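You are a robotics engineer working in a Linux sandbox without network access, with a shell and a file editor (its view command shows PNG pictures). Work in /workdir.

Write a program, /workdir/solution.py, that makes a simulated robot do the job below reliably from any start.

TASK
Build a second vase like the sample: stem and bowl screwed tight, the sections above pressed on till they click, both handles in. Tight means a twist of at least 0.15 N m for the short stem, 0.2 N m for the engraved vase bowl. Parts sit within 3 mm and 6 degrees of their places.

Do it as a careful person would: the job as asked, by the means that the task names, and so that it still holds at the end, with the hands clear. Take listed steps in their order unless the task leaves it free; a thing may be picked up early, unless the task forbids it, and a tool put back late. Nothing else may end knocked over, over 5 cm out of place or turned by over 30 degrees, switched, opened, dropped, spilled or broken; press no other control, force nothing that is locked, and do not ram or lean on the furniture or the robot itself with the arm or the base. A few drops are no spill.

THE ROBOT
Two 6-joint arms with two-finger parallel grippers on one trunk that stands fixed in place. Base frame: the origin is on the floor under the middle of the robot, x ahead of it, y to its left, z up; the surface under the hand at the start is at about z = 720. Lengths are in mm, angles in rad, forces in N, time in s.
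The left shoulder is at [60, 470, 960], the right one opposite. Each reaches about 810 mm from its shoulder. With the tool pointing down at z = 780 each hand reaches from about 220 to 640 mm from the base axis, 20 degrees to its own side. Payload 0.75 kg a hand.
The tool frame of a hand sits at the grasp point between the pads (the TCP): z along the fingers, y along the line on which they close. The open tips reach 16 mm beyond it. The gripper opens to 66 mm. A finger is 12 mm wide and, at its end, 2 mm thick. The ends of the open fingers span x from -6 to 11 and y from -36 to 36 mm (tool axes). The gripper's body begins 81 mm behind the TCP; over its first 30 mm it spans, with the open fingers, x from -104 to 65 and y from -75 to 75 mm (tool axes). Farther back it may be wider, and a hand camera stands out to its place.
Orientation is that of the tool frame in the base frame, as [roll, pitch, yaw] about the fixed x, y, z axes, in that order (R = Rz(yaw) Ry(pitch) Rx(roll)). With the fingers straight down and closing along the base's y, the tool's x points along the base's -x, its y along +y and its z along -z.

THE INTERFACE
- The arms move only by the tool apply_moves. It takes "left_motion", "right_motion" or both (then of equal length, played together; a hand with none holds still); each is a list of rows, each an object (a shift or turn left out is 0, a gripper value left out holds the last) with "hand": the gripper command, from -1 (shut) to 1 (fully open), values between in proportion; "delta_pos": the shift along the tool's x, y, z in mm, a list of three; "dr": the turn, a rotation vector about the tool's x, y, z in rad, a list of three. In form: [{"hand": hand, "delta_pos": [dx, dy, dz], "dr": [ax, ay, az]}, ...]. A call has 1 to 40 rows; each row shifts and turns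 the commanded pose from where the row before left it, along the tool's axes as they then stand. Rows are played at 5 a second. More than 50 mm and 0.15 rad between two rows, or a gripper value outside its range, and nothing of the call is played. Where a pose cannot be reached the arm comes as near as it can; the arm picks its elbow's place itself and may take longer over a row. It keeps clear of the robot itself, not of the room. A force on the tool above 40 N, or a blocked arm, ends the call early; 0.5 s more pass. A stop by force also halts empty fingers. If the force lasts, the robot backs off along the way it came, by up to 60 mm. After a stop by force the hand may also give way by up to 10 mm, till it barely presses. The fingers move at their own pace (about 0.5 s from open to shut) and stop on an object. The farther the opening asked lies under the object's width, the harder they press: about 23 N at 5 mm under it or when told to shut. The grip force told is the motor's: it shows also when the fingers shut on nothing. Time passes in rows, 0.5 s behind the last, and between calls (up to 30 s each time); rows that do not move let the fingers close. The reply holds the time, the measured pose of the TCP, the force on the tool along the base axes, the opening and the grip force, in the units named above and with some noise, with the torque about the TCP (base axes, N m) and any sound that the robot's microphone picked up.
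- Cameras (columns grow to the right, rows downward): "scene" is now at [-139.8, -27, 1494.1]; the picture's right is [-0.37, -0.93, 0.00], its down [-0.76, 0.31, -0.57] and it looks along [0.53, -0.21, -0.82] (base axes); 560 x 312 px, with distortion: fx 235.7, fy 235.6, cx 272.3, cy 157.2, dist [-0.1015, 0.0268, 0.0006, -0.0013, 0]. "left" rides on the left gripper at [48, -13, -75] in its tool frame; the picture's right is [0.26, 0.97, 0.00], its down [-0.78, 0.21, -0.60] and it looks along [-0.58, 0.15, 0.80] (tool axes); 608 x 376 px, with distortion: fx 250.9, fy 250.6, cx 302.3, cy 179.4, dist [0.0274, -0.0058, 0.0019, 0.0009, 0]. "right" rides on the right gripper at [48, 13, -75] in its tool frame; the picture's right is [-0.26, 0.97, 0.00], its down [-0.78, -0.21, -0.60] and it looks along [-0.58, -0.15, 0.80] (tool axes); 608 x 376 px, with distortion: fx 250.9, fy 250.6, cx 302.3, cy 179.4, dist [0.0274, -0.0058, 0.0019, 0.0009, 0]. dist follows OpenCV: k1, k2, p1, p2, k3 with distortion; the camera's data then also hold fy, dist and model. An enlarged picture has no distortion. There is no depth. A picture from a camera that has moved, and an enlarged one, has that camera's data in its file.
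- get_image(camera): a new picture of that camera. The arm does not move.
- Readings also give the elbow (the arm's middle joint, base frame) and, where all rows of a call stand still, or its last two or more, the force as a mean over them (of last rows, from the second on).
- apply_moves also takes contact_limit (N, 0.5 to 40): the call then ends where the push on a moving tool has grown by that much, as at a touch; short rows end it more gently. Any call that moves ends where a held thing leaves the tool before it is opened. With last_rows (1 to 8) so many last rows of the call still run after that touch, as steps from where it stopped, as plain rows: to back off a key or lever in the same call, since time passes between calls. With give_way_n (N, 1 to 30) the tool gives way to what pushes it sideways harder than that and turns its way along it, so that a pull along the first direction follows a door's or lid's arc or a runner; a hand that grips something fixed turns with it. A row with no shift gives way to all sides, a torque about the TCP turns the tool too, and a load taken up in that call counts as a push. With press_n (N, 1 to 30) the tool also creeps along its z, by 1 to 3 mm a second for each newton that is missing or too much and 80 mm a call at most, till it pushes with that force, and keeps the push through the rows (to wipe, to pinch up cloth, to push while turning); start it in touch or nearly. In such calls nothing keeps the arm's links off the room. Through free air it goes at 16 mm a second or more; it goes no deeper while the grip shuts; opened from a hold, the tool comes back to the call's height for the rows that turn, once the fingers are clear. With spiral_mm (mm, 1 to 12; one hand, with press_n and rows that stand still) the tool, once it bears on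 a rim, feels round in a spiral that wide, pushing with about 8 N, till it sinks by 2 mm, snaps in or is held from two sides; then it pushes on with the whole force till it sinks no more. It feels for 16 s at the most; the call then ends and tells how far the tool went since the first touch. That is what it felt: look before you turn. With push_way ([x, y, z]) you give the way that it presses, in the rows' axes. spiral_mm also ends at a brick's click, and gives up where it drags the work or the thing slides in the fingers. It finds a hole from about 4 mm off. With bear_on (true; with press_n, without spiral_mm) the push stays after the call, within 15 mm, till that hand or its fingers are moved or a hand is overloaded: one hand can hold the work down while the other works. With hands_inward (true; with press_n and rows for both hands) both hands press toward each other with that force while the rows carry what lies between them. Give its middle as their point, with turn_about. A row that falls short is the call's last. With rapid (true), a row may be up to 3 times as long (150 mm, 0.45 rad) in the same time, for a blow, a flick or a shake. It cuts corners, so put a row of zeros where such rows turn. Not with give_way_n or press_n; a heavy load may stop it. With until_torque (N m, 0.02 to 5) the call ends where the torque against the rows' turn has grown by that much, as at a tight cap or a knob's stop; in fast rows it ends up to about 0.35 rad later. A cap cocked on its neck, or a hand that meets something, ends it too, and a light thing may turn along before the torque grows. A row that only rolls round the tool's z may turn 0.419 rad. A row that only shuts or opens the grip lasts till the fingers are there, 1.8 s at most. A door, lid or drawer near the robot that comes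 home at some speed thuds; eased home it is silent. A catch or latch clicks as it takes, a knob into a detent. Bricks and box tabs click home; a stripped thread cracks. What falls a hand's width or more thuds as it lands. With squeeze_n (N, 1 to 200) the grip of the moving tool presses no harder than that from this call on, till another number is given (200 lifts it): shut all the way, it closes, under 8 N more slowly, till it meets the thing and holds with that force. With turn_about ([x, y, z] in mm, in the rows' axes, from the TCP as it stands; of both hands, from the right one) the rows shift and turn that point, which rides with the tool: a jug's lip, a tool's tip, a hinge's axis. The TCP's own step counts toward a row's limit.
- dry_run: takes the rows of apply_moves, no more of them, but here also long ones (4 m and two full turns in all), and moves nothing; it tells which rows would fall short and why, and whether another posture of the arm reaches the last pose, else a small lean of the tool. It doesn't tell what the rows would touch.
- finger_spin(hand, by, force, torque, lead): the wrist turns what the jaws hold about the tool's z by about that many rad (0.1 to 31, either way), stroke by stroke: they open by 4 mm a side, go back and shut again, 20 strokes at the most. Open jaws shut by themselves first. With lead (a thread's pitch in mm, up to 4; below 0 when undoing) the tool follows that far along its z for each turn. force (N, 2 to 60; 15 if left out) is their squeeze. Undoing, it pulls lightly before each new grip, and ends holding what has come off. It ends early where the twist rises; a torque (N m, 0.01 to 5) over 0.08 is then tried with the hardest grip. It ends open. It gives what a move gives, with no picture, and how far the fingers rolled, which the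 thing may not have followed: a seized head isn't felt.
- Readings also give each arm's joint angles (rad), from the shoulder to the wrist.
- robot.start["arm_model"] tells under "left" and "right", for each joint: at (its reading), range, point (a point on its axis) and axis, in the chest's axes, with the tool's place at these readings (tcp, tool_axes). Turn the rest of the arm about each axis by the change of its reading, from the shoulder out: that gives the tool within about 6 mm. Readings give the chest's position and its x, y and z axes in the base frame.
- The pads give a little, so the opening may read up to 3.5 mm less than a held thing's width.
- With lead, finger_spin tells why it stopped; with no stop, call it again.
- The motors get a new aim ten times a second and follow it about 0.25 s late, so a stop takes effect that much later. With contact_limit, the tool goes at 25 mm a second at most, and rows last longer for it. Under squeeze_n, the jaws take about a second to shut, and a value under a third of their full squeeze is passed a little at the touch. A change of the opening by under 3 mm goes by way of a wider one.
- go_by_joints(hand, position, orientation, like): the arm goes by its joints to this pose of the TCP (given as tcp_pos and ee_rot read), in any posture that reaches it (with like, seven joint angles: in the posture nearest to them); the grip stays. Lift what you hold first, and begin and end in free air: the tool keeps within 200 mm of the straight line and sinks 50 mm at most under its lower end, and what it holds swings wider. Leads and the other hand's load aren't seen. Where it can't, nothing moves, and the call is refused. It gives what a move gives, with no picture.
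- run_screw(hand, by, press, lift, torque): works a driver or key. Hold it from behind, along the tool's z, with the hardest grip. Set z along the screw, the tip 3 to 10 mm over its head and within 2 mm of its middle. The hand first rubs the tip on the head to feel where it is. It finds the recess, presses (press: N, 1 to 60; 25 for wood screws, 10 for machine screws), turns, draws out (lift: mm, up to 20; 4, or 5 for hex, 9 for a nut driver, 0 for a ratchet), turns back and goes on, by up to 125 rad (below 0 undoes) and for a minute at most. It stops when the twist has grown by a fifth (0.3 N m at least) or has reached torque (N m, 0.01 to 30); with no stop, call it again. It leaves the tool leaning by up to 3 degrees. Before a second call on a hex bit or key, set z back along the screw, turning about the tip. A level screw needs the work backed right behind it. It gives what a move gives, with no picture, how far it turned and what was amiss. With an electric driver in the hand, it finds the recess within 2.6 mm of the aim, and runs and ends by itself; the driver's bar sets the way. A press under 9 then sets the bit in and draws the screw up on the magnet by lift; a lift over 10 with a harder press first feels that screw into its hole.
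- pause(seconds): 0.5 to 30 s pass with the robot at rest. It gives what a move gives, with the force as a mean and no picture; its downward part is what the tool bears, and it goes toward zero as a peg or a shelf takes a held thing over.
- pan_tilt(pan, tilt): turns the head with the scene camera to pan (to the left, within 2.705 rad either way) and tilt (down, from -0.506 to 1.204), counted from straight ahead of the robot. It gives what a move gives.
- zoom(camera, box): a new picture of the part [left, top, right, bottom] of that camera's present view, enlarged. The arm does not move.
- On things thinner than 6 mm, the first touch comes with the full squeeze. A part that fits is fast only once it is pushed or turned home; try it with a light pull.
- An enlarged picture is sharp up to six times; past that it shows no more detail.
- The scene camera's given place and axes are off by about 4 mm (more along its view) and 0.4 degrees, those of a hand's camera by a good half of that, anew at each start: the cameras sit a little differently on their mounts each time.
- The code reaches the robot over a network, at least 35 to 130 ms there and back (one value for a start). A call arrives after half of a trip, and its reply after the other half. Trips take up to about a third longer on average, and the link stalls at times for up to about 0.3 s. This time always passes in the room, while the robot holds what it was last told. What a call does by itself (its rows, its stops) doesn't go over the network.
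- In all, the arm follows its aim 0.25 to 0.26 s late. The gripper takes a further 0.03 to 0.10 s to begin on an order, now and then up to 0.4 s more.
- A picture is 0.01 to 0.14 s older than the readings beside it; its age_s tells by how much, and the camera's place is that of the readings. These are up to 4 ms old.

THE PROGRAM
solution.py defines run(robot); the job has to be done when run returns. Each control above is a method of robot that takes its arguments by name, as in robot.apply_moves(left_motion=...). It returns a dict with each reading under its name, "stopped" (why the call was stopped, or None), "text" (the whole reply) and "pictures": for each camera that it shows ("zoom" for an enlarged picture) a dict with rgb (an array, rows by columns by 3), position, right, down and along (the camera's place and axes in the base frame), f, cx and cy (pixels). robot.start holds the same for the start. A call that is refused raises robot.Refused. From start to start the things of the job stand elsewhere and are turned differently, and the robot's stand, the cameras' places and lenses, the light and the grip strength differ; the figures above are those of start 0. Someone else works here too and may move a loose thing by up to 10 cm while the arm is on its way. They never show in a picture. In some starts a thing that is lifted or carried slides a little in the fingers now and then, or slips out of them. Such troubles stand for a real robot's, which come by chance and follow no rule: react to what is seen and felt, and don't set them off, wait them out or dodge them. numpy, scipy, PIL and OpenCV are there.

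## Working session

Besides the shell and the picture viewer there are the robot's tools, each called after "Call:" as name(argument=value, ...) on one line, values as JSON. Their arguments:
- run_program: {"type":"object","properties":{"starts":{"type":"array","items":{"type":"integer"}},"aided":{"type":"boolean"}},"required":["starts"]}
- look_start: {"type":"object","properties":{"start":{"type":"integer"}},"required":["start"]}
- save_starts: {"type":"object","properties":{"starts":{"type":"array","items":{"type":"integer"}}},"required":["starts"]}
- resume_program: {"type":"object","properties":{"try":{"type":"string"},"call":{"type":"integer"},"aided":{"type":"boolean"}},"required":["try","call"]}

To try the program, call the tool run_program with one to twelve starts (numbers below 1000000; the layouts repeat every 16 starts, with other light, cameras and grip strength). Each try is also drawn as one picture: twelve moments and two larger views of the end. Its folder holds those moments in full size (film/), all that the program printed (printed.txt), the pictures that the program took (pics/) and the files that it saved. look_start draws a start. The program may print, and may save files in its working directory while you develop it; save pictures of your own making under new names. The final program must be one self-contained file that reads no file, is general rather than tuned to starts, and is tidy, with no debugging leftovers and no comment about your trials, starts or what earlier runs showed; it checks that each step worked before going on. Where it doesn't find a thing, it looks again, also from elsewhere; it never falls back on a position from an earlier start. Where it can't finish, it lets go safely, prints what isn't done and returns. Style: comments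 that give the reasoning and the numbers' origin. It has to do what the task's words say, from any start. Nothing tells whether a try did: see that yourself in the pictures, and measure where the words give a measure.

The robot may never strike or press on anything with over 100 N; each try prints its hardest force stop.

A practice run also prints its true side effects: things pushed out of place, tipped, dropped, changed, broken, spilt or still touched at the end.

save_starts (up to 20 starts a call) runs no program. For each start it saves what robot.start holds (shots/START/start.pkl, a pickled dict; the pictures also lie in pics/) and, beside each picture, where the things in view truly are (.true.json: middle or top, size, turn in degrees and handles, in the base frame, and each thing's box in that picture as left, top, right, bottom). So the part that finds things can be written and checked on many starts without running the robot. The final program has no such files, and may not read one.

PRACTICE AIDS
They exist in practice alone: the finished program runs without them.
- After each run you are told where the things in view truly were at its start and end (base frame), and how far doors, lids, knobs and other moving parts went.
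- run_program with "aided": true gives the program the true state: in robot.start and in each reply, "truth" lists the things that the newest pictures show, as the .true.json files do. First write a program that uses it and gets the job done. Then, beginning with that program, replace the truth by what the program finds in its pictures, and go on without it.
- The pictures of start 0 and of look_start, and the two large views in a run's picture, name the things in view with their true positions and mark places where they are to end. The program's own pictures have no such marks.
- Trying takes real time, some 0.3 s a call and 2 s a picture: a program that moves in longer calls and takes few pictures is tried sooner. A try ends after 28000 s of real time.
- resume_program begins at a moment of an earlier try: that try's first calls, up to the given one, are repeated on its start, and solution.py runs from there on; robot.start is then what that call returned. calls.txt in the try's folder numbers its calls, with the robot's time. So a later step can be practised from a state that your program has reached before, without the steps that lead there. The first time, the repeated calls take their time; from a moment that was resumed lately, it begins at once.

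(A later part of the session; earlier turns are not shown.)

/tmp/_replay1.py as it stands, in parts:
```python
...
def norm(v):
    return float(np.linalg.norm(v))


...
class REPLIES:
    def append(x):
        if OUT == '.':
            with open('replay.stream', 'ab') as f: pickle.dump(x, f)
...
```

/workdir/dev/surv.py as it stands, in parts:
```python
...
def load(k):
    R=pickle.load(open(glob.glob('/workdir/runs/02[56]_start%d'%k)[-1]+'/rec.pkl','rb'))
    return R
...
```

Call:
run_program(starts=[1,2,3,4,6,7,8,9,10,11], aided=true)

```text
start 1: the program ran to its end; ended at 827 s after 536 calls; force stops 0; side effects: none; picture: runs/030_start1/film.png
truly, at the start (base frame, mm): vase foot middle [375.0, -125.0, 741.0], turned 25.0 degrees; black foot bead middle [597.0, -67.0, 725.0], turned -107.0 degrees; scroll handle middle [436.0, -258.0, 773.0], turned -94.0 degrees; scroll handle middle [380.0, -254.0, 773.0], turned -94.0 degrees; short stem middle [462.0, 48.0, 740.0], turned -71.0 degrees; engraved vase bowl middle [562.0, -201.0, 748.0], turned 84.0 degrees; copper band middle [386.0, 24.0, 731.0], turned -52.0 degrees; lugged shoulder middle [405.0, 253.0, 745.0], turned 40.0 degrees; copper collar middle [531.0, 121.0, 730.0], turned 89.0 degrees; black neck middle [438.0, 173.0, 741.0], turned -13.0 degrees; round knop middle [358.0, -329.0, 734.0], turned -109.0 degrees; fluted mouth middle [481.0, -71.0, 743.0], turned 156.0 degrees; sample vase middle [555.0, -315.0, 864.0], turned -90.0 degrees; handle block middle [409.0, -249.0, 732.0], turned -4.0 degrees; sample sign middle [475.0, -335.0, 733.0], turned -90.0 degrees; spanner middle [670.0, 100.0, 725.0], turned -85.0 degrees
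truly, at the end (base frame, mm): vase foot middle [375.0, -125.0, 741.0], turned 25.0 degrees; black foot bead middle [597.0, -67.0, 725.0], turned -107.0 degrees; scroll handle middle [436.0, -258.0, 773.0], turned -94.0 degrees; scroll handle middle [380.0, -254.0, 773.0], turned -94.0 degrees; short stem middle [462.0, 48.0, 740.0], turned -71.0 degrees; engraved vase bowl middle [562.0, -201.0, 748.0], turned 84.0 degrees; copper band middle [386.0, 24.0, 731.0], turned -52.0 degrees; lugged shoulder middle [405.0, 253.0, 745.0], turned 40.0 degrees; copper collar middle [531.0, 121.0, 730.0], turned 89.0 degrees; black neck middle [438.0, 173.0, 741.0], turned -13.0 degrees; round knop middle [358.0, -329.0, 734.0], turned -109.0 degrees; fluted mouth middle [481.0, -71.0, 743.0], turned 156.0 degrees; handle block middle [409.0, -249.0, 732.0], turned -4.0 degrees; spanner middle [670.0, 100.0, 725.0], turned -85.0 degrees; sample vase middle [555.0, -315.0, 864.0], turned -90.0 degrees; sample sign middle [475.0, -335.0, 733.0], turned -90.0 degrees
60 trials 943.8841149806976

start 2: the program ran to its end; ended at 870 s after 553 calls; force stops 0; side effects: none; picture: runs/030_start2/film.png
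truly, at the start (base frame, mm): vase foot middle [522.0, 40.0, 741.0], turned -105.0 degrees; black foot bead middle [336.0, -266.0, 725.0], turned 67.0 degrees; scroll handle middle [439.0, -132.0, 773.0], turned -117.0 degrees; scroll handle middle [389.0, -107.0, 773.0], turned -117.0 degrees; short stem middle [407.0, 40.0, 740.0], turned -83.0 degrees; engraved vase bowl middle [532.0, -89.0, 748.0], turned -120.0 degrees; copper band middle [323.0, 73.0, 731.0], turned -84.0 degrees; lugged shoulder middle [374.0, 284.0, 745.0], turned 25.0 degrees; copper collar middle [436.0, -21.0, 730.0], turned -113.0 degrees; black neck middle [563.0, 345.0, 741.0], turned -119.0 degrees; round knop middle [463.0, 212.0, 734.0], turned -129.0 degrees; fluted mouth middle [321.0, 197.0, 743.0], turned -86.0 degrees; handle block middle [418.0, -113.0, 732.0], turned -27.0 degrees; sample vase middle [555.0, -215.0, 864.0], turned -90.0 degrees; sample sign middle [475.0, -235.0, 733.0], turned -90.0 degrees
truly, at the end (base frame, mm): vase foot middle [522.0, 40.0, 741.0], turned -105.0 degrees; black foot bead middle [336.0, -266.0, 725.0], turned 67.0 degrees; scroll handle middle [439.0, -132.0, 773.0], turned -117.0 degrees; scroll handle middle [389.0, -107.0, 773.0], turned -117.0 degrees; short stem middle [407.0, 40.0, 740.0], turned -83.0 degrees; engraved vase bowl middle [532.0, -89.0, 748.0], turned -120.0 degrees; copper band middle [323.0, 73.0, 731.0], turned -84.0 degrees; lugged shoulder middle [374.0, 284.0, 745.0], turned 25.0 degrees; copper collar middle [436.0, -21.0, 730.0], turned -113.0 degrees; black neck middle [563.0, 345.0, 741.0], turned -119.0 degrees; round knop middle [463.0, 212.0, 734.0], turned -129.0 degrees; fluted mouth middle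 [321.0, 197.0, 743.0], turned -86.0 degrees; handle block middle [418.0, -113.0, 732.0], turned -27.0 degrees; sample vase middle [555.0, -215.0, 864.0], turned -90.0 degrees; sample sign middle [475.0, -235.0, 733.0], turned -90.0 degrees; spanner middle [670.0, 200.0, 725.0], turned -85.0 degrees
60 trials 899.3238430023193

start 3: the program ran to its end; ended at 1006 s after 632 calls; force stops 0; side effects: none; picture: runs/030_start3/film.png
truly, at the start (base frame, mm): vase foot middle [514.0, 129.0, 741.0], turned -98.0 degrees; black foot bead middle [309.0, 87.0, 725.0], turned -171.0 degrees; scroll handle middle [357.0, -76.0, 773.0], turned -113.0 degrees; scroll handle middle [306.0, -54.0, 773.0], turned -113.0 degrees; short stem middle [265.0, 186.0, 740.0], turned -132.0 degrees; engraved vase bowl middle [326.0, -204.0, 748.0], turned -176.0 degrees; copper band middle [424.0, 104.0, 731.0], turned -172.0 degrees; lugged shoulder middle [387.0, 238.0, 745.0], turned 10.0 degrees; copper collar middle [516.0, 311.0, 730.0], turned 99.0 degrees; black neck middle [512.0, 57.0, 741.0], turned -65.0 degrees; round knop middle [437.0, 35.0, 734.0], turned -18.0 degrees; fluted mouth middle [357.0, 367.0, 743.0], turned -163.0 degrees; handle block middle [334.0, -59.0, 732.0], turned -23.0 degrees; sample vase middle [505.0, -165.0, 864.0], turned -90.0 degrees; spanner middle [620.0, 250.0, 725.0], turned -85.0 degrees; sample sign middle [425.0, -185.0, 733.0], turned -90.0 degrees
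truly, at the end (base frame, mm): vase foot middle [514.0, 129.0, 741.0], turned -98.0 degrees; black foot bead middle [309.0, 87.0, 725.0], turned -171.0 degrees; scroll handle middle [357.0, -76.0, 773.0], turned -113.0 degrees; scroll handle middle [306.0, -54.0, 773.0], turned -113.0 degrees; short stem middle [265.0, 186.0, 740.0], turned -132.0 degrees; engraved vase bowl middle [326.0, -204.0, 748.0], turned -176.0 degrees; copper band middle [424.0, 104.0, 731.0], turned -172.0 degrees; lugged shoulder middle [387.0, 238.0, 745.0], turned 10.0 degrees; copper collar middle [516.0, 311.0, 730.0], turned 99.0 degrees; black neck middle [512.0, 57.0, 741.0], turned -65.0 degrees; round knop middle [437.0, 35.0, 734.0], turned -18.0 degrees; fluted mouth middle [357.0, 367.0, 743.0], turned -163.0 degrees; handle block middle [334.0, -59.0, 732.0], turned -23.0 degrees; sample vase middle [505.0, -165.0, 864.0], turned -90.0 degrees; sample sign middle [425.0, -185.0, 733.0], turned -90.0 degrees; hammer middle [660.0, -30.0, 736.0], turned -82.0 degrees
60 trials 1107.6480786800385

start 4: the program ran to its end; ended at 916 s after 576 calls; force stops 0; side effects: none; picture: runs/030_start4/film.png
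truly, at the start (base frame, mm): vase foot middle [542.0, -60.0, 741.0], turned -98.0 degrees; black foot bead middle [369.0, -150.0, 725.0], turned 7.0 degrees; scroll handle middle [412.0, -259.0, 773.0], turned -68.0 degrees; scroll handle middle [360.0, -280.0, 773.0], turned -68.0 degrees; short stem middle [472.0, 12.0, 740.0], turned 69.0 degrees; engraved vase bowl middle [523.0, -163.0, 748.0], turned -157.0 degrees; copper band middle [460.0, 148.0, 731.0], turned -164.0 degrees; lugged shoulder middle [564.0, 64.0, 745.0], turned 175.0 degrees; copper collar middle [583.0, 153.0, 730.0], turned -131.0 degrees; black neck middle [342.0, 173.0, 741.0], turned 10.0 degrees; round knop middle [444.0, -105.0, 734.0], turned 89.0 degrees; fluted mouth middle [423.0, 284.0, 743.0], turned 82.0 degrees; handle block middle [384.0, -263.0, 732.0], turned 22.0 degrees; sample vase middle [555.0, -315.0, 864.0], turned -90.0 degrees; sample sign middle [475.0, -335.0, 733.0], turned -90.0 degrees
truly, at the end (base frame, mm): vase foot middle [542.0, -60.0, 741.0], turned -98.0 degrees; black foot bead middle [369.0, -150.0, 725.0], turned 7.0 degrees; scroll handle middle [412.0, -259.0, 773.0], turned -68.0 degrees; scroll handle middle [360.0, -280.0, 773.0], turned -68.0 degrees; short stem middle [472.0, 12.0, 740.0], turned 69.0 degrees; engraved vase bowl middle [523.0, -163.0, 748.0], turned -157.0 degrees; copper band middle [460.0, 148.0, 731.0], turned -164.0 degrees; lugged shoulder middle [564.0, 64.0, 745.0], turned 175.0 degrees; copper collar middle [583.0, 153.0, 730.0], turned -131.0 degrees; black neck middle [342.0, 173.0, 741.0], turned 10.0 degrees; round knop middle [444.0, -105.0, 734.0], turned 89.0 degrees; fluted mouth middle [423.0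, 284.0, 743.0], turned 82.0 degrees; handle block middle [384.0, -263.0, 732.0], turned 22.0 degrees; spanner middle [670.0, 100.0, 725.0], turned -85.0 degrees; sample vase middle [555.0, -315.0, 864.0], turned -90.0 degrees; sample sign middle [475.0, -335.0, 733.0], turned -90.0 degrees
60 trials 907.2593421936035

start 6: the program ran to its end; ended at 994 s after 639 calls; force stops 0; side effects: none; picture: runs/030_start6/film.png
truly, at the start (base frame, mm): vase foot middle [422.0, -29.0, 741.0], turned -85.0 degrees; black foot bead middle [399.0, -195.0, 725.0], turned -94.0 degrees; scroll handle middle [322.0, -221.0, 773.0], turned -76.0 degrees; scroll handle middle [267.0, -235.0, 773.0], turned -76.0 degrees; short stem middle [283.0, 6.0, 740.0], turned -4.0 degrees; engraved vase bowl middle [420.0, -127.0, 748.0], turned 86.0 degrees; copper band middle [312.0, -127.0, 731.0], turned 6.0 degrees; lugged shoulder middle [381.0, 164.0, 745.0], turned 25.0 degrees; copper collar middle [319.0, -50.0, 730.0], turned 99.0 degrees; black neck middle [389.0, 39.0, 741.0], turned -113.0 degrees; round knop middle [224.0, -67.0, 734.0], turned -141.0 degrees; fluted mouth middle [276.0, 149.0, 743.0], turned 166.0 degrees; sample vase middle [455.0, -315.0, 864.0], turned -90.0 degrees; handle block middle [293.0, -221.0, 732.0], turned 14.0 degrees; sample sign middle [375.0, -335.0, 733.0], turned -90.0 degrees; spanner middle [570.0, 100.0, 725.0], turned -85.0 degrees
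truly, at the end (base frame, mm): vase foot middle [422.0, -29.0, 741.0], turned -85.0 degrees; black foot bead middle [399.0, -195.0, 725.0], turned -94.0 degrees; scroll handle middle [322.0, -221.0, 773.0], turned -76.0 degrees; scroll handle middle [267.0, -235.0, 773.0], turned -76.0 degrees; short stem middle [283.0, 6.0, 740.0], turned -4.0 degrees; engraved vase bowl middle [420.0, -127.0, 748.0], turned 86.0 degrees; copper band middle [312.0, -127.0, 731.0], turned 6.0 degrees; lugged shoulder middle [381.0, 164.0, 745.0], turned 25.0 degrees; copper collar middle [319.0, -50.0, 730.0], turned 99.0 degrees; black neck middle [389.0, 39.0, 741.0], turned -113.0 degrees; round knop middle [224.0, -67.0, 734.0], turned -141.0 degrees; fluted mouth middle [276.0, 149.0, 743.0], turned 166.0 degrees; spanner middle [570.0, 100.0, 725.0], turned -85.0 degrees; handle block middle [293.0, -221.0, 732.0], turned 14.0 degrees; sample vase middle [455.0, -315.0, 864.0], turned -90.0 degrees; ring punch middle [714.0, 60.0, 790.0], turned -90.0 degrees
60 trials 1018.1658697128296

start 7: the program ran to its end; ended at 836 s after 527 calls; force stops 0; side effects: none; picture: runs/030_start7/film.png
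truly, at the start (base frame, mm): vase foot middle [397.0, 107.0, 741.0], turned 58.0 degrees; black foot bead middle [490.0, 86.0, 725.0], turned 131.0 degrees; scroll handle middle [345.0, -68.0, 773.0], turned -101.0 degrees; scroll handle middle [290.0, -58.0, 773.0], turned -101.0 degrees; short stem middle [263.0, 46.0, 740.0], turned -37.0 degrees; engraved vase bowl middle [465.0, -10.0, 748.0], turned -42.0 degrees; copper band middle [279.0, 235.0, 731.0], turned 143.0 degrees; lugged shoulder middle [382.0, 458.0, 745.0], turned 88.0 degrees; copper collar middle [330.0, 356.0, 730.0], turned 100.0 degrees; black neck middle [425.0, 195.0, 741.0], turned -110.0 degrees; round knop middle [286.0, 106.0, 734.0], turned -37.0 degrees; fluted mouth middle [414.0, 284.0, 743.0], turned 3.0 degrees; sample vase middle [455.0, -165.0, 864.0], turned -90.0 degrees; handle block middle [319.0, -56.0, 732.0], turned -11.0 degrees; sample sign middle [375.0, -185.0, 733.0], turned -90.0 degrees; spanner middle [570.0, 250.0, 725.0], turned -85.0 degrees
truly, at the end (base frame, mm): vase foot middle [397.0, 107.0, 741.0], turned 58.0 degrees; black foot bead middle [490.0, 86.0, 725.0], turned 131.0 degrees; scroll handle middle [345.0, -68.0, 773.0], turned -101.0 degrees; scroll handle middle [290.0, -58.0, 773.0], turned -101.0 degrees; short stem middle [263.0, 46.0, 740.0], turned -37.0 degrees; engraved vase bowl middle [465.0, -10.0, 748.0], turned -42.0 degrees; copper band middle [279.0, 235.0, 731.0], turned 143.0 degrees; lugged shoulder middle [382.0, 458.0, 745.0], turned 88.0 degrees; copper collar middle [330.0, 356.0, 730.0], turned 100.0 degrees; black neck middle [425.0, 195.0, 741.0], turned -110.0 degrees; round knop middle [286.0, 106.0, 734.0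], turned -37.0 degrees; fluted mouth middle [414.0, 284.0, 743.0], turned 3.0 degrees; sample vase middle [455.0, -165.0, 864.0], turned -90.0 degrees; hammer middle [610.0, -30.0, 736.0], turned -82.0 degrees; sample sign middle [375.0, -185.0, 733.0], turned -90.0 degrees; marker pen middle [740.0, -20.0, 729.0], turned -75.0 degrees
60 trials 946.0774104595184

start 8: the program ran to its end; ended at 1030 s after 646 calls; force stops 0; side effects: none; picture: runs/030_start8/film.png
truly, at the start (base frame, mm): vase foot middle [487.0, 88.0, 741.0], turned 175.0 degrees; black foot bead middle [445.0, -11.0, 725.0], turned 63.0 degrees; scroll handle middle [400.0, -97.0, 773.0], turned -89.0 degrees; scroll handle middle [344.0, -99.0, 773.0], turned -89.0 degrees; short stem middle [318.0, 49.0, 740.0], turned 122.0 degrees; engraved vase bowl middle [580.0, 238.0, 748.0], turned 124.0 degrees; copper band middle [377.0, 254.0, 731.0], turned -149.0 degrees; lugged shoulder middle [464.0, 341.0, 745.0], turned 2.0 degrees; copper collar middle [507.0, 253.0, 730.0], turned 3.0 degrees; black neck middle [558.0, 313.0, 741.0], turned -14.0 degrees; round knop middle [412.0, 135.0, 734.0], turned -158.0 degrees; fluted mouth middle [447.0, 442.0, 743.0], turned -94.0 degrees; handle block middle [372.0, -91.0, 732.0], turned 1.0 degrees; sample vase middle [555.0, -165.0, 864.0], turned -90.0 degrees; spanner middle [670.0, 250.0, 725.0], turned -85.0 degrees; sample sign middle [475.0, -185.0, 733.0], turned -90.0 degrees
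truly, at the end (base frame, mm): vase foot middle [487.0, 88.0, 741.0], turned 175.0 degrees; black foot bead middle [445.0, -11.0, 725.0], turned 63.0 degrees; scroll handle middle [400.0, -97.0, 773.0], turned -89.0 degrees; scroll handle middle [344.0, -99.0, 773.0], turned -89.0 degrees; short stem middle [318.0, 49.0, 740.0], turned 122.0 degrees; engraved vase bowl middle [580.0, 238.0, 748.0], turned 124.0 degrees; copper band middle [377.0, 254.0, 731.0], turned -149.0 degrees; lugged shoulder middle [464.0, 341.0, 745.0], turned 2.0 degrees; copper collar middle [507.0, 253.0, 730.0], turned 3.0 degrees; black neck middle [558.0, 313.0, 741.0], turned -14.0 degrees; round knop middle [412.0, 135.0, 734.0], turned -158.0 degrees; fluted mouth middle [447.0, 442.0, 743.0], turned -94.0 degrees; handle block middle [372.0, -91.0, 732.0], turned 1.0 degrees; sample vase middle [555.0, -165.0, 864.0], turned -90.0 degrees; sample sign middle [475.0, -185.0, 733.0], turned -90.0 degrees; hammer middle [710.0, -30.0, 736.0], turned -82.0 degrees
60 trials 1049.2807490825653

start 9: the program ran to its end; ended at 864 s after 558 calls; force stops 0; side effects: none; picture: runs/030_start9/film.png
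truly, at the start (base frame, mm): vase foot middle [492.0, -8.0, 741.0], turned -171.0 degrees; black foot bead middle [347.0, 34.0, 725.0], turned -19.0 degrees; scroll handle middle [406.0, -139.0, 773.0], turned -76.0 degrees; scroll handle middle [351.0, -153.0, 773.0], turned -76.0 degrees; short stem middle [338.0, 100.0, 740.0], turned 7.0 degrees; engraved vase bowl middle [581.0, -91.0, 748.0], turned -170.0 degrees; copper band middle [562.0, 97.0, 731.0], turned -146.0 degrees; lugged shoulder middle [462.0, 230.0, 745.0], turned 137.0 degrees; copper collar middle [395.0, 110.0, 730.0], turned 171.0 degrees; black neck middle [508.0, 368.0, 741.0], turned 54.0 degrees; round knop middle [405.0, 52.0, 734.0], turned 80.0 degrees; fluted mouth middle [401.0, 331.0, 743.0], turned 122.0 degrees; handle block middle [377.0, -140.0, 732.0], turned 14.0 degrees; sample vase middle [555.0, -215.0, 864.0], turned -90.0 degrees; sample sign middle [475.0, -235.0, 733.0], turned -90.0 degrees; spanner middle [670.0, 200.0, 725.0], turned -85.0 degrees
truly, at the end (base frame, mm): vase foot middle [492.0, -8.0, 741.0], turned -171.0 degrees; black foot bead middle [347.0, 34.0, 725.0], turned -19.0 degrees; scroll handle middle [406.0, -139.0, 773.0], turned -76.0 degrees; scroll handle middle [351.0, -153.0, 773.0], turned -76.0 degrees; short stem middle [338.0, 100.0, 740.0], turned 7.0 degrees; engraved vase bowl middle [581.0, -91.0, 748.0], turned -170.0 degrees; copper band middle [562.0, 97.0, 731.0], turned -146.0 degrees; lugged shoulder middle [462.0, 230.0, 745.0], turned 137.0 degrees; copper collar middle [395.0, 110.0, 730.0], turned 171.0 degrees; black neck middle [508.0, 368.0, 741.0], turned 54.0 degrees; round knop middle [405.0, 52.0, 734.0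], turned 80.0 degrees; fluted mouth middle [401.0, 331.0, 743.0], turned 122.0 degrees; handle block middle [377.0, -140.0, 732.0], turned 14.0 degrees; sample vase middle [555.0, -215.0, 864.0], turned -90.0 degrees; sample sign middle [475.0, -235.0, 733.0], turned -90.0 degrees; spanner middle [670.0, 200.0, 725.0], turned -85.0 degrees
60 trials 900.615736246109

start 10: the program ran to its end; ended at 1007 s after 604 calls; force stops 0; side effects: none; picture: runs/030_start10/film.png
truly, at the start (base frame, mm): vase foot middle [437.0, 90.0, 741.0], turned 53.0 degrees; black foot bead middle [239.0, 37.0, 725.0], turned 172.0 degrees; scroll handle middle [292.0, -97.0, 773.0], turned -82.0 degrees; scroll handle middle [237.0, -105.0, 773.0], turned -82.0 degrees; short stem middle [401.0, 187.0, 740.0], turned 153.0 degrees; engraved vase bowl middle [407.0, -30.0, 748.0], turned -25.0 degrees; copper band middle [282.0, 256.0, 731.0], turned 8.0 degrees; lugged shoulder middle [462.0, 316.0, 745.0], turned 24.0 degrees; copper collar middle [328.0, 141.0, 730.0], turned 117.0 degrees; black neck middle [253.0, 186.0, 741.0], turned -65.0 degrees; round knop middle [305.0, 52.0, 734.0], turned -128.0 degrees; fluted mouth middle [365.0, 432.0, 743.0], turned -55.0 degrees; sample vase middle [455.0, -165.0, 864.0], turned -90.0 degrees; handle block middle [264.0, -94.0, 732.0], turned 8.0 degrees; sample sign middle [375.0, -185.0, 733.0], turned -90.0 degrees; spanner middle [570.0, 250.0, 725.0], turned -85.0 degrees
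truly, at the end (base frame, mm): vase foot middle [437.0, 90.0, 741.0], turned 53.0 degrees; black foot bead middle [239.0, 37.0, 725.0], turned 172.0 degrees; scroll handle middle [292.0, -97.0, 773.0], turned -82.0 degrees; scroll handle middle [237.0, -105.0, 773.0], turned -82.0 degrees; short stem middle [401.0, 187.0, 740.0], turned 153.0 degrees; engraved vase bowl middle [407.0, -30.0, 748.0], turned -25.0 degrees; copper band middle [282.0, 256.0, 731.0], turned 8.0 degrees; lugged shoulder middle [462.0, 316.0, 745.0], turned 24.0 degrees; copper collar middle [328.0, 141.0, 730.0], turned 117.0 degrees; black neck middle [253.0, 186.0, 741.0], turned -65.0 degrees; round knop middle [305.0, 52.0, 734.0], turned -128.0 degrees; fluted mouth middle [365.0, 432.0, 743.0], turned -55.0 degrees; sample vase middle [455.0, -165.0, 864.0], turned -90.0 degrees; hammer middle [610.0, -30.0, 736.0], turned -82.0 degrees; sample sign middle [375.0, -185.0, 733.0], turned -90.0 degrees; marker pen middle [740.0, -20.0, 729.0], turned -75.0 degrees
60 trials 1011.8159687519073

start 11: the program ran to its end; ended at 836 s after 517 calls; force stops 0; side effects: none; picture: runs/030_start11/film.png
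truly, at the start (base frame, mm): vase foot middle [489.0, 54.0, 741.0], turned 155.0 degrees; black foot bead middle [419.0, -56.0, 725.0], turned 16.0 degrees; scroll handle middle [473.0, -171.0, 773.0], turned -101.0 degrees; scroll handle middle [419.0, -160.0, 773.0], turned -101.0 degrees; short stem middle [364.0, 46.0, 740.0], turned 151.0 degrees; engraved vase bowl middle [337.0, -75.0, 748.0], turned -80.0 degrees; copper band middle [321.0, 170.0, 731.0], turned -178.0 degrees; lugged shoulder middle [342.0, 297.0, 745.0], turned 166.0 degrees; copper collar middle [488.0, 253.0, 730.0], turned 162.0 degrees; black neck middle [425.0, 292.0, 741.0], turned -142.0 degrees; round knop middle [485.0, -60.0, 734.0], turned 23.0 degrees; fluted mouth middle [436.0, 182.0, 743.0], turned 166.0 degrees; spanner middle [620.0, 150.0, 725.0], turned -85.0 degrees; sample vase middle [505.0, -265.0, 864.0], turned -90.0 degrees; handle block middle [447.0, -158.0, 732.0], turned -11.0 degrees; dot punch middle [764.0, 230.0, 789.0], turned -90.0 degrees
truly, at the end (base frame, mm): vase foot middle [489.0, 54.0, 741.0], turned 155.0 degrees; black foot bead middle [419.0, -56.0, 725.0], turned 16.0 degrees; scroll handle middle [473.0, -171.0, 773.0], turned -101.0 degrees; scroll handle middle [419.0, -160.0, 773.0], turned -101.0 degrees; short stem middle [364.0, 46.0, 740.0], turned 151.0 degrees; engraved vase bowl middle [337.0, -75.0, 748.0], turned -80.0 degrees; copper band middle [321.0, 170.0, 731.0], turned -178.0 degrees; lugged shoulder middle [342.0, 297.0, 745.0], turned 166.0 degrees; copper collar middle [488.0, 253.0, 730.0], turned 162.0 degrees; black neck middle [425.0, 292.0, 741.0], turned -142.0 degrees; round knop middle [485.0, -60.0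, 734.0], turned 23.0 degrees; fluted mouth middle [436.0, 182.0, 743.0], turned 166.0 degrees; handle block middle [447.0, -158.0, 732.0], turned -11.0 degrees; sample vase middle [505.0, -265.0, 864.0], turned -90.0 degrees; sample sign middle [425.0, -285.0, 733.0], turned -90.0 degrees; spanner middle [620.0, 150.0, 725.0], turned -85.0 degrees
60 trials 904.0094575881958
```

```bash
cd /workdir; cat > dev/t26.py <<'E'
import pickle,glob,sys,numpy as np
np.set_printoptions(precision=2,suppress=True,linewidth=200,floatmode='fixed')
D=[d for f in glob.glob('runs/%s*/exp.pkl'%sys.argv[1]) for d in pickle.load(open(f,'rb'))]
names=list(dict.fromkeys(d['name'] for d in D))
print('settle: calls mean, runups mean, fail')
for n in names:
    print(n.ljust(7),' | '.join('s%d %.1f %.2f %d'%(s,np.mean([len([r for r in d['rec'] if r[0]!='lower']) for d in X]),np.mean([len([r for r in d['rec'] if r[0]=='runup']) for d in X]),sum(not d['ok'] for d in X)) for s in sorted({d['s'] for d in D}) for X in [[d for d in D if d['name']==n and d['s']==s]]))
def drift(X,k):
    out=[]
    for d in X:
        e=[r[1] for r in d['rec'] if r[0]=='lower'][k]; a=d['a']
        out.append([e[0]*np.cos(a)+e[1]*np.sin(a),-e[0]*np.sin(a)+e[1]*np.cos(a),e[2]])
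    return np.array(out)
for key in 'sl':
  for v in sorted({d[key] for d in D}):
    for k in (0,1):
        E=drift([d for d in D if d[key]==v and d['ok']],k); r=np.hypot(E[:,0],E[:,1])
        print(key,v,'step',k,len(E),'mean',E.mean(0),'sd',E.std(0),'r50 %.2f r90 %.2f r98 %.2f'%tuple(np.percentile(r,[50,90,98])))
for n in names:
  for s in sorted({d['s'] for d in D}):
    E=drift([d for d in D if d['name']==n and d['s']==s and d['ok']],0); r=np.hypot(E[:,0],E[:,1])
    print(n,s,len(E),'mean',E.mean(0),'sd',E.std(0),'r50 %.2f r90 %.2f max %.2f'%tuple(np.percentile(r,[50,90,100])))
E
python3 dev/t26.py 030
```

```text
settle: calls mean, runups mean, fail
neck    s0 4.0 1.07 0 | s1 3.9 1.12 0 | s2 4.0 1.15 0
bowl    s0 5.5 1.38 0 | s1 4.3 1.18 0 | s2 5.1 1.30 0
mouth   s0 5.6 1.43 0 | s1 4.5 1.20 0 | s2 4.2 1.15 0
handle  s0 7.1 1.73 2 | s1 6.3 1.68 2 | s2 7.5 1.88 0
far     s0 6.6 1.60 1 | s1 5.6 1.45 2 | s2 6.4 1.60 2
s 0 step 0 197 mean [-0.05  0.02 -2.92] sd [0.56 0.30 0.79] r50 0.45 r90 0.99 r98 1.59
s 0 step 1 197 mean [ 0.03  0.00 -5.78] sd [0.66 0.34 0.89] r50 0.54 r90 1.12 r98 1.57
s 1 step 0 196 mean [ 0.03 -0.01 -2.76] sd [0.53 0.26 0.72] r50 0.43 r90 0.91 r98 1.28
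s 1 step 1 196 mean [ 0.09  0.00 -5.64] sd [0.62 0.30 0.80] r50 0.53 r90 1.13 r98 1.49
s 2 step 0 198 mean [ 0.14  0.01 -2.63] sd [0.56 0.22 0.73] r50 0.49 r90 0.97 r98 1.29
s 2 step 1 198 mean [ 0.17  0.02 -5.47] sd [0.58 0.26 0.85] r50 0.49 r90 1.05 r98 1.41
l 0 step 0 146 mean [ 0.07 -0.07 -2.66] sd [0.51 0.31 0.74] r50 0.50 r90 0.93 r98 1.26
l 0 step 1 146 mean [ 0.14 -0.07 -5.56] sd [0.58 0.41 0.82] r50 0.58 r90 1.15 r98 1.44
l 1 step 0 147 mean [ 0.02  0.04 -2.82] sd [0.53 0.22 0.77] r50 0.41 r90 0.91 r98 1.38
l 1 step 1 147 mean [ 0.09  0.05 -5.67] sd [0.62 0.22 0.83] r50 0.50 r90 1.02 r98 1.49
l 2 step 0 148 mean [-0.08  0.02 -3.00] sd [0.59 0.26 0.74] r50 0.49 r90 0.97 r98 1.47
l 2 step 1 148 mean [-0.03  0.03 -5.87] sd [0.68 0.26 0.86] r50 0.52 r90 1.11 r98 1.64
l 3 step 0 150 mean [ 0.15  0.02 -2.59] sd [0.56 0.24 0.71] r50 0.45 r90 0.97 r98 1.51
l 3 step 1 150 mean [ 0.18  0.02 -5.42] sd [0.60 0.25 0.86] r50 0.50 r90 1.08 r98 1.40
neck 0 40 mean [-0.06 -0.12 -2.82] sd [0.55 0.23 0.50] r50 0.45 r90 0.99 max 1.46
neck 1 40 mean [ 0.09 -0.10 -2.63] sd [0.51 0.21 0.54] r50 0.39 r90 0.77 max 1.92
neck 2 40 mean [ 0.17 -0.07 -2.74] sd [0.62 0.15 0.60] r50 0.52 r90 1.04 max 1.54
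bowl 0 40 mean [-0.18 -0.11 -2.92] sd [0.47 0.26 0.68] r50 0.39 r90 0.68 max 1.83
bowl 1 40 mean [-0.17 -0.17 -2.75] sd [0.47 0.22 0.59] r50 0.39 r90 0.93 max 1.28
bowl 2 40 mean [ 0.08 -0.08 -2.72] sd [0.49 0.18 0.58] r50 0.38 r90 0.76 max 1.30
mouth 0 40 mean [ 0.30 -0.14 -2.90] sd [0.63 0.24 0.77] r50 0.55 r90 1.31 max 1.74
mouth 1 40 mean [ 0.38 -0.11 -2.84] sd [0.50 0.20 0.62] r50 0.58 r90 0.94 max 1.44
mouth 2 40 mean [ 0.37 -0.12 -2.78] sd [0.47 0.19 0.52] r50 0.47 r90 0.93 max 1.50
handle 0 38 mean [-0.04  0.29 -3.01] sd [0.53 0.27 1.03] r50 0.53 r90 0.97 max 1.45
handle 1 38 mean [ 0.04  0.18 -2.80] sd [0.49 0.22 0.97] r50 0.45 r90 0.91 max 1.11
handle 2 40 mean [ 0.09  0.19 -2.48] sd [0.58 0.25 1.05] r50 0.53 r90 1.05 max 1.29
far 0 39 mean [-0.27  0.19 -2.95] sd [0.46 0.17 0.87] r50 0.44 r90 0.87 max 1.59
far 1 38 mean [-0.17  0.16 -2.77] sd [0.48 0.25 0.81] r50 0.34 r90 0.86 max 1.44
far 2 38 mean [-0.04  0.13 -2.42] sd [0.51 0.12 0.70] r50 0.49 r90 0.77 max 1.36
```

```bash
cd /workdir; cat > /tmp/t.py <<'E'
import pickle,glob,sys,numpy as np
np.set_printoptions(precision=1,suppress=True,linewidth=200,floatmode='fixed')
D=[d for f in glob.glob('runs/030*/exp.pkl') for d in pickle.load(open(f,'rb'))]
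for d in [d for d in D if not d['ok'] and d['s']>=1][:4]:
    a=d['a']; R=np.array([[np.cos(a),np.sin(a),0],[-np.sin(a),np.cos(a),0],[0,0,1]])
    print(d['name'],d['s'],d['rec'][0][2])
    for w,e,q,aim in d['rec'][:-3]: print('  ',w,R@e,1000*(q-aim))
for n in ('neck','bowl','mouth','handle','far'):
  for s in (0,1,2):
    E=[]
    for d in D:
        if d['name']==n and d['s']==s:
            a=d['a']; R=np.array([[np.cos(a),np.sin(a),0],[-np.sin(a),np.cos(a),0],[0,0,1]]); E.append(R@d['rec'][0][1])
    print(n,s,'first arrival',np.mean(E,0),np.std(E,0))
E
python3 /tmp/t.py
```

```text
far 1 [ 0.3  0.7  1.3 -0.0  0.9 -0.0]
   runup [ 2.0 -2.4  8.0] [-4.4  8.6  6.2 -1.2 -3.9 -6.0]
   creep [ 0.3 -1.2  4.0] [-4.5  7.9  5.7 -1.0  0.3 -5.1]
   creep [ 0.9 -0.1  2.4] [-3.9  8.5  2.7 -0.6  0.8 -5.5]
   creep [ 0.7 -0.3  1.3] [-4.3  8.9  0.3 -0.6  2.0 -5.9]
   creep [-1.0  0.1 -1.9] [-4.0  9.0  6.7 -0.5 -2.8 -6.4]
   runup [ 0.7 -3.0 11.0] [-4.7  9.3  5.0 -2.2  6.2  2.9]
   creep [ 1.2 -1.4  5.5] [-5.1 10.2  1.8 -1.0  6.4  0.0]
   creep [ 1.5 -0.7  2.9] [-4.9 11.7 -2.1 -2.2  7.0  0.2]
   creep [ 1.1 -0.4  0.6] [-5.5 13.2 -5.4 -1.8  7.0  0.9]
   runup [ 2.9 -3.5 14.8] [-5.0 11.6  4.1 -4.0 -0.4  1.0]
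   creep [ 2.3 -1.8  9.8] [-5.2  7.3  1.9 -4.5  0.8 -0.5]
   creep [-0.7  0.2  2.6] [-3.3  6.4  9.9 -5.4 -3.5  1.0]
   runup [ 3.5 -3.2 16.6] [-5.1 12.6 -3.6 -2.0  7.6 -2.2]
   creep [ 1.2 -0.9  8.2] [-4.1  9.8 -0.8 -2.8  6.8 -1.4]
   creep [ 0.9 -0.6  3.9] [-4.5 10.7 -3.3 -2.3  8.0 -2.6]
   creep [-0.5  0.4  1.4] [-3.3  9.8 -1.1 -1.9  9.5 -0.5]
far 2 [ 0.9  0.7  1.3  0.0  0.9 -0.0]
   runup [ 1.7 -2.1  9.7] [-4.9  8.9  2.1  0.4  6.0 -4.1]
   creep [ 0.8 -0.0  2.7] [-2.8 12.7  0.7 -0.9  5.5 -3.5]
   creep [0.8 0.2 1.8] [-2.4 14.1 -3.4 -0.9  8.0 -3.5]
   creep [-0.6  0.3 -0.1] [-1.6 14.4 -2.7 -2.8 10.3 -1.2]
   runup [-0.0 -2.1 10.3] [-4.4 11.0  5.1  0.6  9.7 -5.3]
   creep [ 1.1 -0.7  5.9] [-3.5  9.6  4.6 -0.7  5.7 -2.8]
   creep [ 1.7 -0.2  3.4] [-3.5 11.1 -0.3 -0.3  6.5 -1.9]
   creep [ 0.6 -0.3  0.3] [-3.9 11.8 -0.9 -0.3  5.5 -2.2]
   creep [-0.6 -0.0 -2.2] [-3.7 11.9  3.9 -0.4  1.3 -2.6]
   runup [ 3.1 -0.6 16.8] [-1.8 10.4  1.4  0.2  5.1 -3.3]
   creep [ 0.9 -0.7  8.2] [-2.5  7.9  3.9  0.4  4.8 -4.0]
   creep [ 1.0 -0.2  3.2] [-2.5 10.3  1.5  1.0  3.7 -4.9]
   creep [-0.7 -0.4  0.3] [-3.2 10.5  5.0  1.1  2.1 -5.4]
   runup [ 0.9 -2.0 15.1] [-4.7  9.9  6.5  1.6  6.6 -3.6]
   creep [ 1.6 -1.6  8.6] [-6.0  8.2  4.5  2.2  4.7 -6.1]
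   creep [ 1.5 -0.3  3.4] [-5.6 11.0  1.2  3.0  4.4 -8.3]
   creep [0.5 0.2 0.3] [-5.2 13.9 -2.4  3.3  6.6 -6.9]
   creep [-0.5  0.3 -1.3] [-4.9 14.0 -0.9  3.2  6.9 -6.7]
handle 1 [ 0.9  0.6  1.1 -0.0  0.9 -0.0]
   runup [ 0.3 -1.9 10.2] [ 0.3  8.8 -1.8 -3.2  7.8 -1.0]
   creep [ 0.7 -1.9  3.7] [-1.8 12.1 -4.7 -1.9  7.6 -3.7]
   creep [ 0.4 -1.9  0.9] [-3.4 12.7 -4.7 -2.3  7.1 -3.4]
   creep [-0.2 -1.0 -1.7] [-3.9 12.9 -2.6 -4.1  5.8 -1.9]
   runup [-0.1 -1.8 11.7] [ 0.8 11.0  0.7  0.1  3.3 -3.9]
   creep [-0.1 -2.4  6.2] [-1.6 10.6 -1.6 -0.7  6.0 -6.2]
   creep [-0.7 -2.2  1.4] [-3.4 10.5  2.7 -0.1  3.8 -5.6]
   creep [-0.4 -1.7 -0.6] [-5.4 10.2  3.9 -0.1  3.3 -4.8]
   runup [-1.5 -0.3 14.9] [ 1.5 10.0  6.9  5.0  0.6 -4.1]
   creep [-0.3 -0.5  8.6] [ 0.8  7.4  6.5  5.6 -1.2 -4.7]
   creep [-1.2 -0.7  1.7] [-0.1  8.5  9.8  5.9 -0.2 -5.4]
   runup [-2.9 -2.0 16.2] [-0.1  8.6  3.5  1.6 12.7 -4.0]
   creep [ 0.2 -2.3  9.2] [-1.6  8.5 -0.1 -0.7  8.4 -1.6]
   creep [ 0.4 -2.6  3.3] [-4.3 12.1 -4.4 -0.1 11.7  0.2]
   creep [ 0.2 -2.6  1.0] [-6.4 13.5 -5.8 -0.0 13.0 -3.1]
   creep [ 0.3 -0.9  0.0] [-7.0 13.9 -6.0  0.3 11.7 -2.2]
handle 1 [ 0.9  0.6  1.1  0.0  0.9 -0.0]
   runup [ 0.6 -0.3  7.0] [ 2.9 15.3 -0.3  0.1  3.8 -1.7]
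   creep [-0.7 -0.4  2.2] [ 2.5 15.1  2.0  0.1  5.5  1.1]
   creep [-0.4 -0.7  1.4] [ 1.8 11.3  5.7 -1.2  2.5  0.2]
   creep [-0.6 -0.7  0.5] [ 0.8 10.0  7.3 -0.7  3.8  0.8]
   runup [-0.6 -2.0 10.3] [ 1.6 14.9  2.9  1.8  3.4 -1.4]
   creep [-0.7 -2.2  7.9] [-0.8 10.3  0.6  3.1  9.0 -4.1]
   creep [-0.3 -2.6  4.4] [-2.7  8.5  1.5  0.8  7.8 -4.0]
   creep [-0.1 -2.6  0.6] [-4.7  8.9  5.7 -0.2  2.4 -3.4]
   creep [-1.0 -1.2 -2.4] [-5.9 11.5  7.5  0.3  4.7 -5.5]
   runup [-1.0 -1.1 15.2] [ 4.0 14.8  4.4 -1.9  1.4 -1.4]
   creep [-0.1 -1.1 10.3] [ 2.9  9.6  4.3 -1.2 -0.2 -0.8]
   creep [-0.4 -1.2  6.2] [ 1.6  6.5  5.1 -0.4  0.4 -1.3]
   creep [-1.0 -1.1  1.3] [ 0.4  6.4  9.2  0.4 -0.4 -1.2]
   runup [-1.5 -0.8 14.9] [ 3.0 14.5  6.2  3.3  2.2 -5.5]
   creep [ 0.7 -2.0 11.0] [ 1.7 14.9 -7.1 -1.1 10.1 -0.6]
   creep [-0.9 -2.2  3.8] [-0.6 12.2  0.7 -0.8  6.9 -0.4]
   creep [-0.8 -2.3  1.5] [-2.5  9.9  6.1 -1.1  2.5 -1.4]
   creep [-1.1 -1.7 -1.3] [-4.5  9.8  6.6 -1.0  6.6  1.2]
neck 0 first arrival [0.6 1.2 6.2] [0.5 0.8 0.6]
neck 1 first arrival [0.7 1.8 6.3] [0.4 0.5 0.6]
neck 2 first arrival [0.7 1.6 6.3] [0.5 0.7 0.6]
bowl 0 first arrival [1.7 2.1 7.4] [0.7 0.7 0.9]
bowl 1 first arrival [2.0 2.3 7.9] [0.6 0.6 0.7]
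bowl 2 first arrival [1.9 2.2 7.5] [0.6 0.7 1.0]
mouth 0 first arrival [-1.3  1.8  7.0] [0.6 0.9 1.2]
mouth 1 first arrival [-1.3  2.1  7.4] [0.5 0.8 1.1]
mouth 2 first arrival [-1.4  1.9  7.2] [0.5 0.6 0.7]
handle 0 first arrival [-0.3 -2.5  8.0] [0.6 0.8 2.0]
handle 1 first arrival [-0.5 -2.7  7.0] [0.6 1.0 2.5]
handle 2 first arrival [-0.5 -2.8  7.4] [0.6 0.9 2.2]
far 0 first arrival [ 1.2 -2.6  7.6] [0.9 0.7 1.1]
far 1 first arrival [ 1.7 -2.7  8.1] [0.6 0.7 0.9]
far 2 first arrival [ 1.5 -2.6  7.9] [0.6 0.7 1.0]
```

```bash
cd /workdir; grep -n -B4 -A3 "left the tool" runs/02[89]*/log.txt | cut -c1-230 | grep -v "confirm.*err" | sed 's/runs\///' | head -90
```

```text
028_start0/log.txt-196- 461  844       settle 4 calls [-0.11  0.68 -1.49] [ 0.3 -0.4  0.6]
028_start0/log.txt-197- 464  848       lower 23.6 [-0.27  1.21  0.47] F [-2.9 -2.4  1.3]
028_start0/log.txt-198- 465  849       close gap 30.3 of 30.7 hold [ 8.4  -0.93 18.51]
028_start0/log.txt:199: 467  856 # apply_moves heard: thud | stopped in row 20 (right hand): the held thing left the tool; the commanded pose is now the measured one
028_start0/log.txt:200: 468  856  TROUBLE the right arm stopped: stopped in row 20 (right hand): the held thing left the tool; the commanded pose is now the measured one play < send < follow < travel < go < come_over
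028_start0/log.txt-201- 468  856  RECOVER
--
028_start0/log.txt-320- 778 1380       settle 5 calls [-0.09  0.77 -0.29] [-0.3 -0.2 -0.1]
028_start0/log.txt-321- 781 1383       lower 19.3 [-0.64  0.91 -0.2 ] F [-2.4 -1.7  1.7]
028_start0/log.txt-322- 782 1385       close gap 49.2 of 49.0 hold [ 8.43  0.19 25.05]
028_start0/log.txt:323: 784 1388 # apply_moves stopped in row 3 (right hand): the held thing left the tool; the commanded pose is now the measured one
028_start0/log.txt:324: 785 1389  TROUBLE the right arm stopped: stopped in row 3 (right hand): the held thing left the tool; the commanded pose is now the measured one play < send < follow < travel < go < put
028_start0/log.txt-325- 785 1389  RECOVER
--
029_start10/log.txt-175- 413  782       settle 3 calls [-0.96 -0.06 -1.13] [-0.   0.1  0.4]
029_start10/log.txt-176- 420  792       lower 52.8 [-0.21 -1.02  0.24] F [-2.5  0.9  1.2]
029_start10/log.txt-177- 421  794       close gap 57.7 of 57.4 hold [ 4.33  0.77 19.61]
029_start10/log.txt:178: 425  811 # apply_moves stopped in row 14 (left hand): the held thing left the tool; the commanded pose is now the measured one
029_start10/log.txt:179: 426  812  TROUBLE the left arm stopped: stopped in row 14 (left hand): the held thing left the tool; the commanded pose is now the measured one play < send < follow < travel < go < come_over
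029_start10/log.txt-180- 426  812  RECOVER
--
029_start11/log.txt-194- 464  877       settle 3 calls [ 0.57 -0.75 -0.35] [-0.   0.1  0.3]
029_start11/log.txt-195- 467  881       lower 22.4 [-1.62 -0.13 -1.09] F [-1.   1.1  0.7]
029_start11/log.txt-196- 468  883       close gap 30.5 of 30.7 hold [ 0.21 -0.71 18.13]
029_start11/log.txt:197: 470  891 # apply_moves heard: thud | stopped in row 26 (left hand): the held thing left the tool; the commanded pose is now the measured one
029_start11/log.txt-198- 471  892 # go_by_joints heard: thud
029_start11/log.txt:199: 471  892  TROUBLE the left arm stopped: stopped in row 26 (left hand): the held thing left the tool; the commanded pose is now the measured one play < send < follow < travel < go < come_over
029_start11/log.txt-200- 471  892  RECOVER
029_start11/log.txt-201- 472  894 # apply_moves heard: thud
--
029_start4/log.txt-268- 597 1086       regard 0.41 [0. 0. 0.] [0. 0. 0.]
029_start4/log.txt-269- 600 1087     observe first vase 609:0.81 top 260:0.75 fing 0.69 part 271:0.37 slid [0. 0. 0.] vase [-1.3  0.9  0.4] cam [-4.6 -0.6 -2.3]
029_start4/log.txt-270- 600 1087  TROUBLE the pictures do not show the vase and its part where they should be observe < observe < insert < add < logged
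029_start4/log.txt-271- 600 1087  RECOVER
029_start4/log.txt:272: 602 1098 # apply_moves heard: thud, thud | stopped in row 39 (left hand): the held thing left the tool; the commanded pose is now the measured one
029_start4/log.txt-273- 603 1099  RECOVER
--
029_start6/log.txt-59- 164  336       settle 3 calls [-0.37  0.53 -2.28] [0.2 0.1 0.2]
029_start6/log.txt-60- 168  341       lower 36.7 [-1.85  2.8   0.33] F [-1.5  4.3  1.5]
029_start6/log.txt-61- 169  343       close gap 27.1 of 26.7 hold [ 0.92  0.21 26.84]
029_start6/log.txt:62: 171  348 # apply_moves stopped in row 11 (left hand): the held thing left the tool; the commanded pose is now the measured one
029_start6/log.txt:63: 172  349  TROUBLE the left arm stopped: stopped in row 11 (left hand): the held thing left the tool; the commanded pose is now the measured one play < send < follow < travel < go < come_over
029_start6/log.txt-64- 172  349  RECOVER
--
029_start9/log.txt-200- 475  866       settle 7 calls [-0.51  0.63 -1.23] [-0.  -0.2 -0. ]
029_start9/log.txt-201- 479  872       lower 23.3 [-0.63 -0.19 -0.19] F [0.3 0.4 1.2]
029_start9/log.txt-202- 480  873       close gap 30.1 of 30.7 hold [ 2.98 -1.69 17.04]
029_start9/log.txt:203: 482  878 # apply_moves stopped in row 9 (left hand): the held thing left the tool; the commanded pose is now the measured one
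029_start9/log.txt:204: 483  879  TROUBLE the left arm stopped: stopped in row 9 (left hand): the held thing left the tool; the commanded pose is now the measured one play < send < follow < travel < go < come_over
029_start9/log.txt-205- 483  879  RECOVER
```

```bash
cd /workdir; grep -n -A14 "is not where it was" runs/02[789]*/log.txt | grep -E "TROUBLE|False|seek" | cut -c1-200 | sed 's/runs\///' | head -40; python3 - <<'E'
import pickle,glob,numpy as np
for f in sorted(glob.glob('runs/02[89]*/replay.stream')):
    last={}; out=[]
    with open(f,'rb') as g:
        while g.peek(1):
            n,name,r=pickle.load(g)
            if isinstance(r,str): continue
            for t in r.get('truth') or []:
                if 'handle' in t['name'] and 'block' not in t['name']: continue
                c=np.array(t['centre']); k=t['name']
                if k in last and abs(c[2]-last[k][1][2])<3 and c[2]<752 and 8<np.linalg.norm(c-last[k][1]): out.append('%s %d-%d %.0fmm'%(k.split()[-1],last[k][0],n,np.linalg.norm(c-last[k][1])))
                last[k]=(n,c)
    print(f[5:17],out)
E
```

```text
027_start12/log.txt:51:  87  208  TROUBLE the bead is not where it was take < take < fetch < add < logged
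027_start12/log.txt-65-  96  219    seek found [('bead', [292.0, 155.0])] missing []
028_start0/log.txt:184: 441  801  TROUBLE the collar is not where it was take < take < fetch < add < logged
028_start0/log.txt-193- 454  827    seek found [('collar', [545.0, -68.0])] missing []
029_start14/log.txt:50: 116  348  TROUBLE the bead is not where it was take < take < move < set_aside < fetch < add
029_start14/log.txt-64- 125  361    seek found [] missing ['bead']
029_start14/log.txt:75: 147  442  TROUBLE the bead is not where it was take < take < move < set_aside < fetch < add
029_start14/log.txt-89- 157  462    seek found [] missing ['bead']
029_start14/log.txt:199: 355 1256  TROUBLE the bead is not where it was take < take < move < set_aside < fetch < add
029_start4/log.txt:282: 616 1124  TROUBLE the neck is not where it was take < take < fetch < add < logged
029_start6/log.txt:115: 250  606  TROUBLE the stem is not where it was take < take < fetch < add < logged
029_start6/log.txt-127- 259  623    seek found [] missing ['stem']
029_start6/log.txt-128- 261  634    seek found [] missing ['stem']
029_start6/log.txt-129- 263  640    seek found [] missing ['stem']
029_start1/r []
029_start10/ []
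029_start11/ ['foot 386-387 17mm', 'bead 386-387 17mm', 'foot 387-388 9mm', 'bead 387-388 8mm']
029_start13/ []
029_start14/ []
029_start2/r []
029_start3/r []
029_start4/r ['neck 603-604 116mm', 'neck 604-605 29mm']
029_start6/r []
029_start7/r []
029_start8/r ['foot 656-657 9mm', 'bead 656-657 9mm']
029_start9/r []
```

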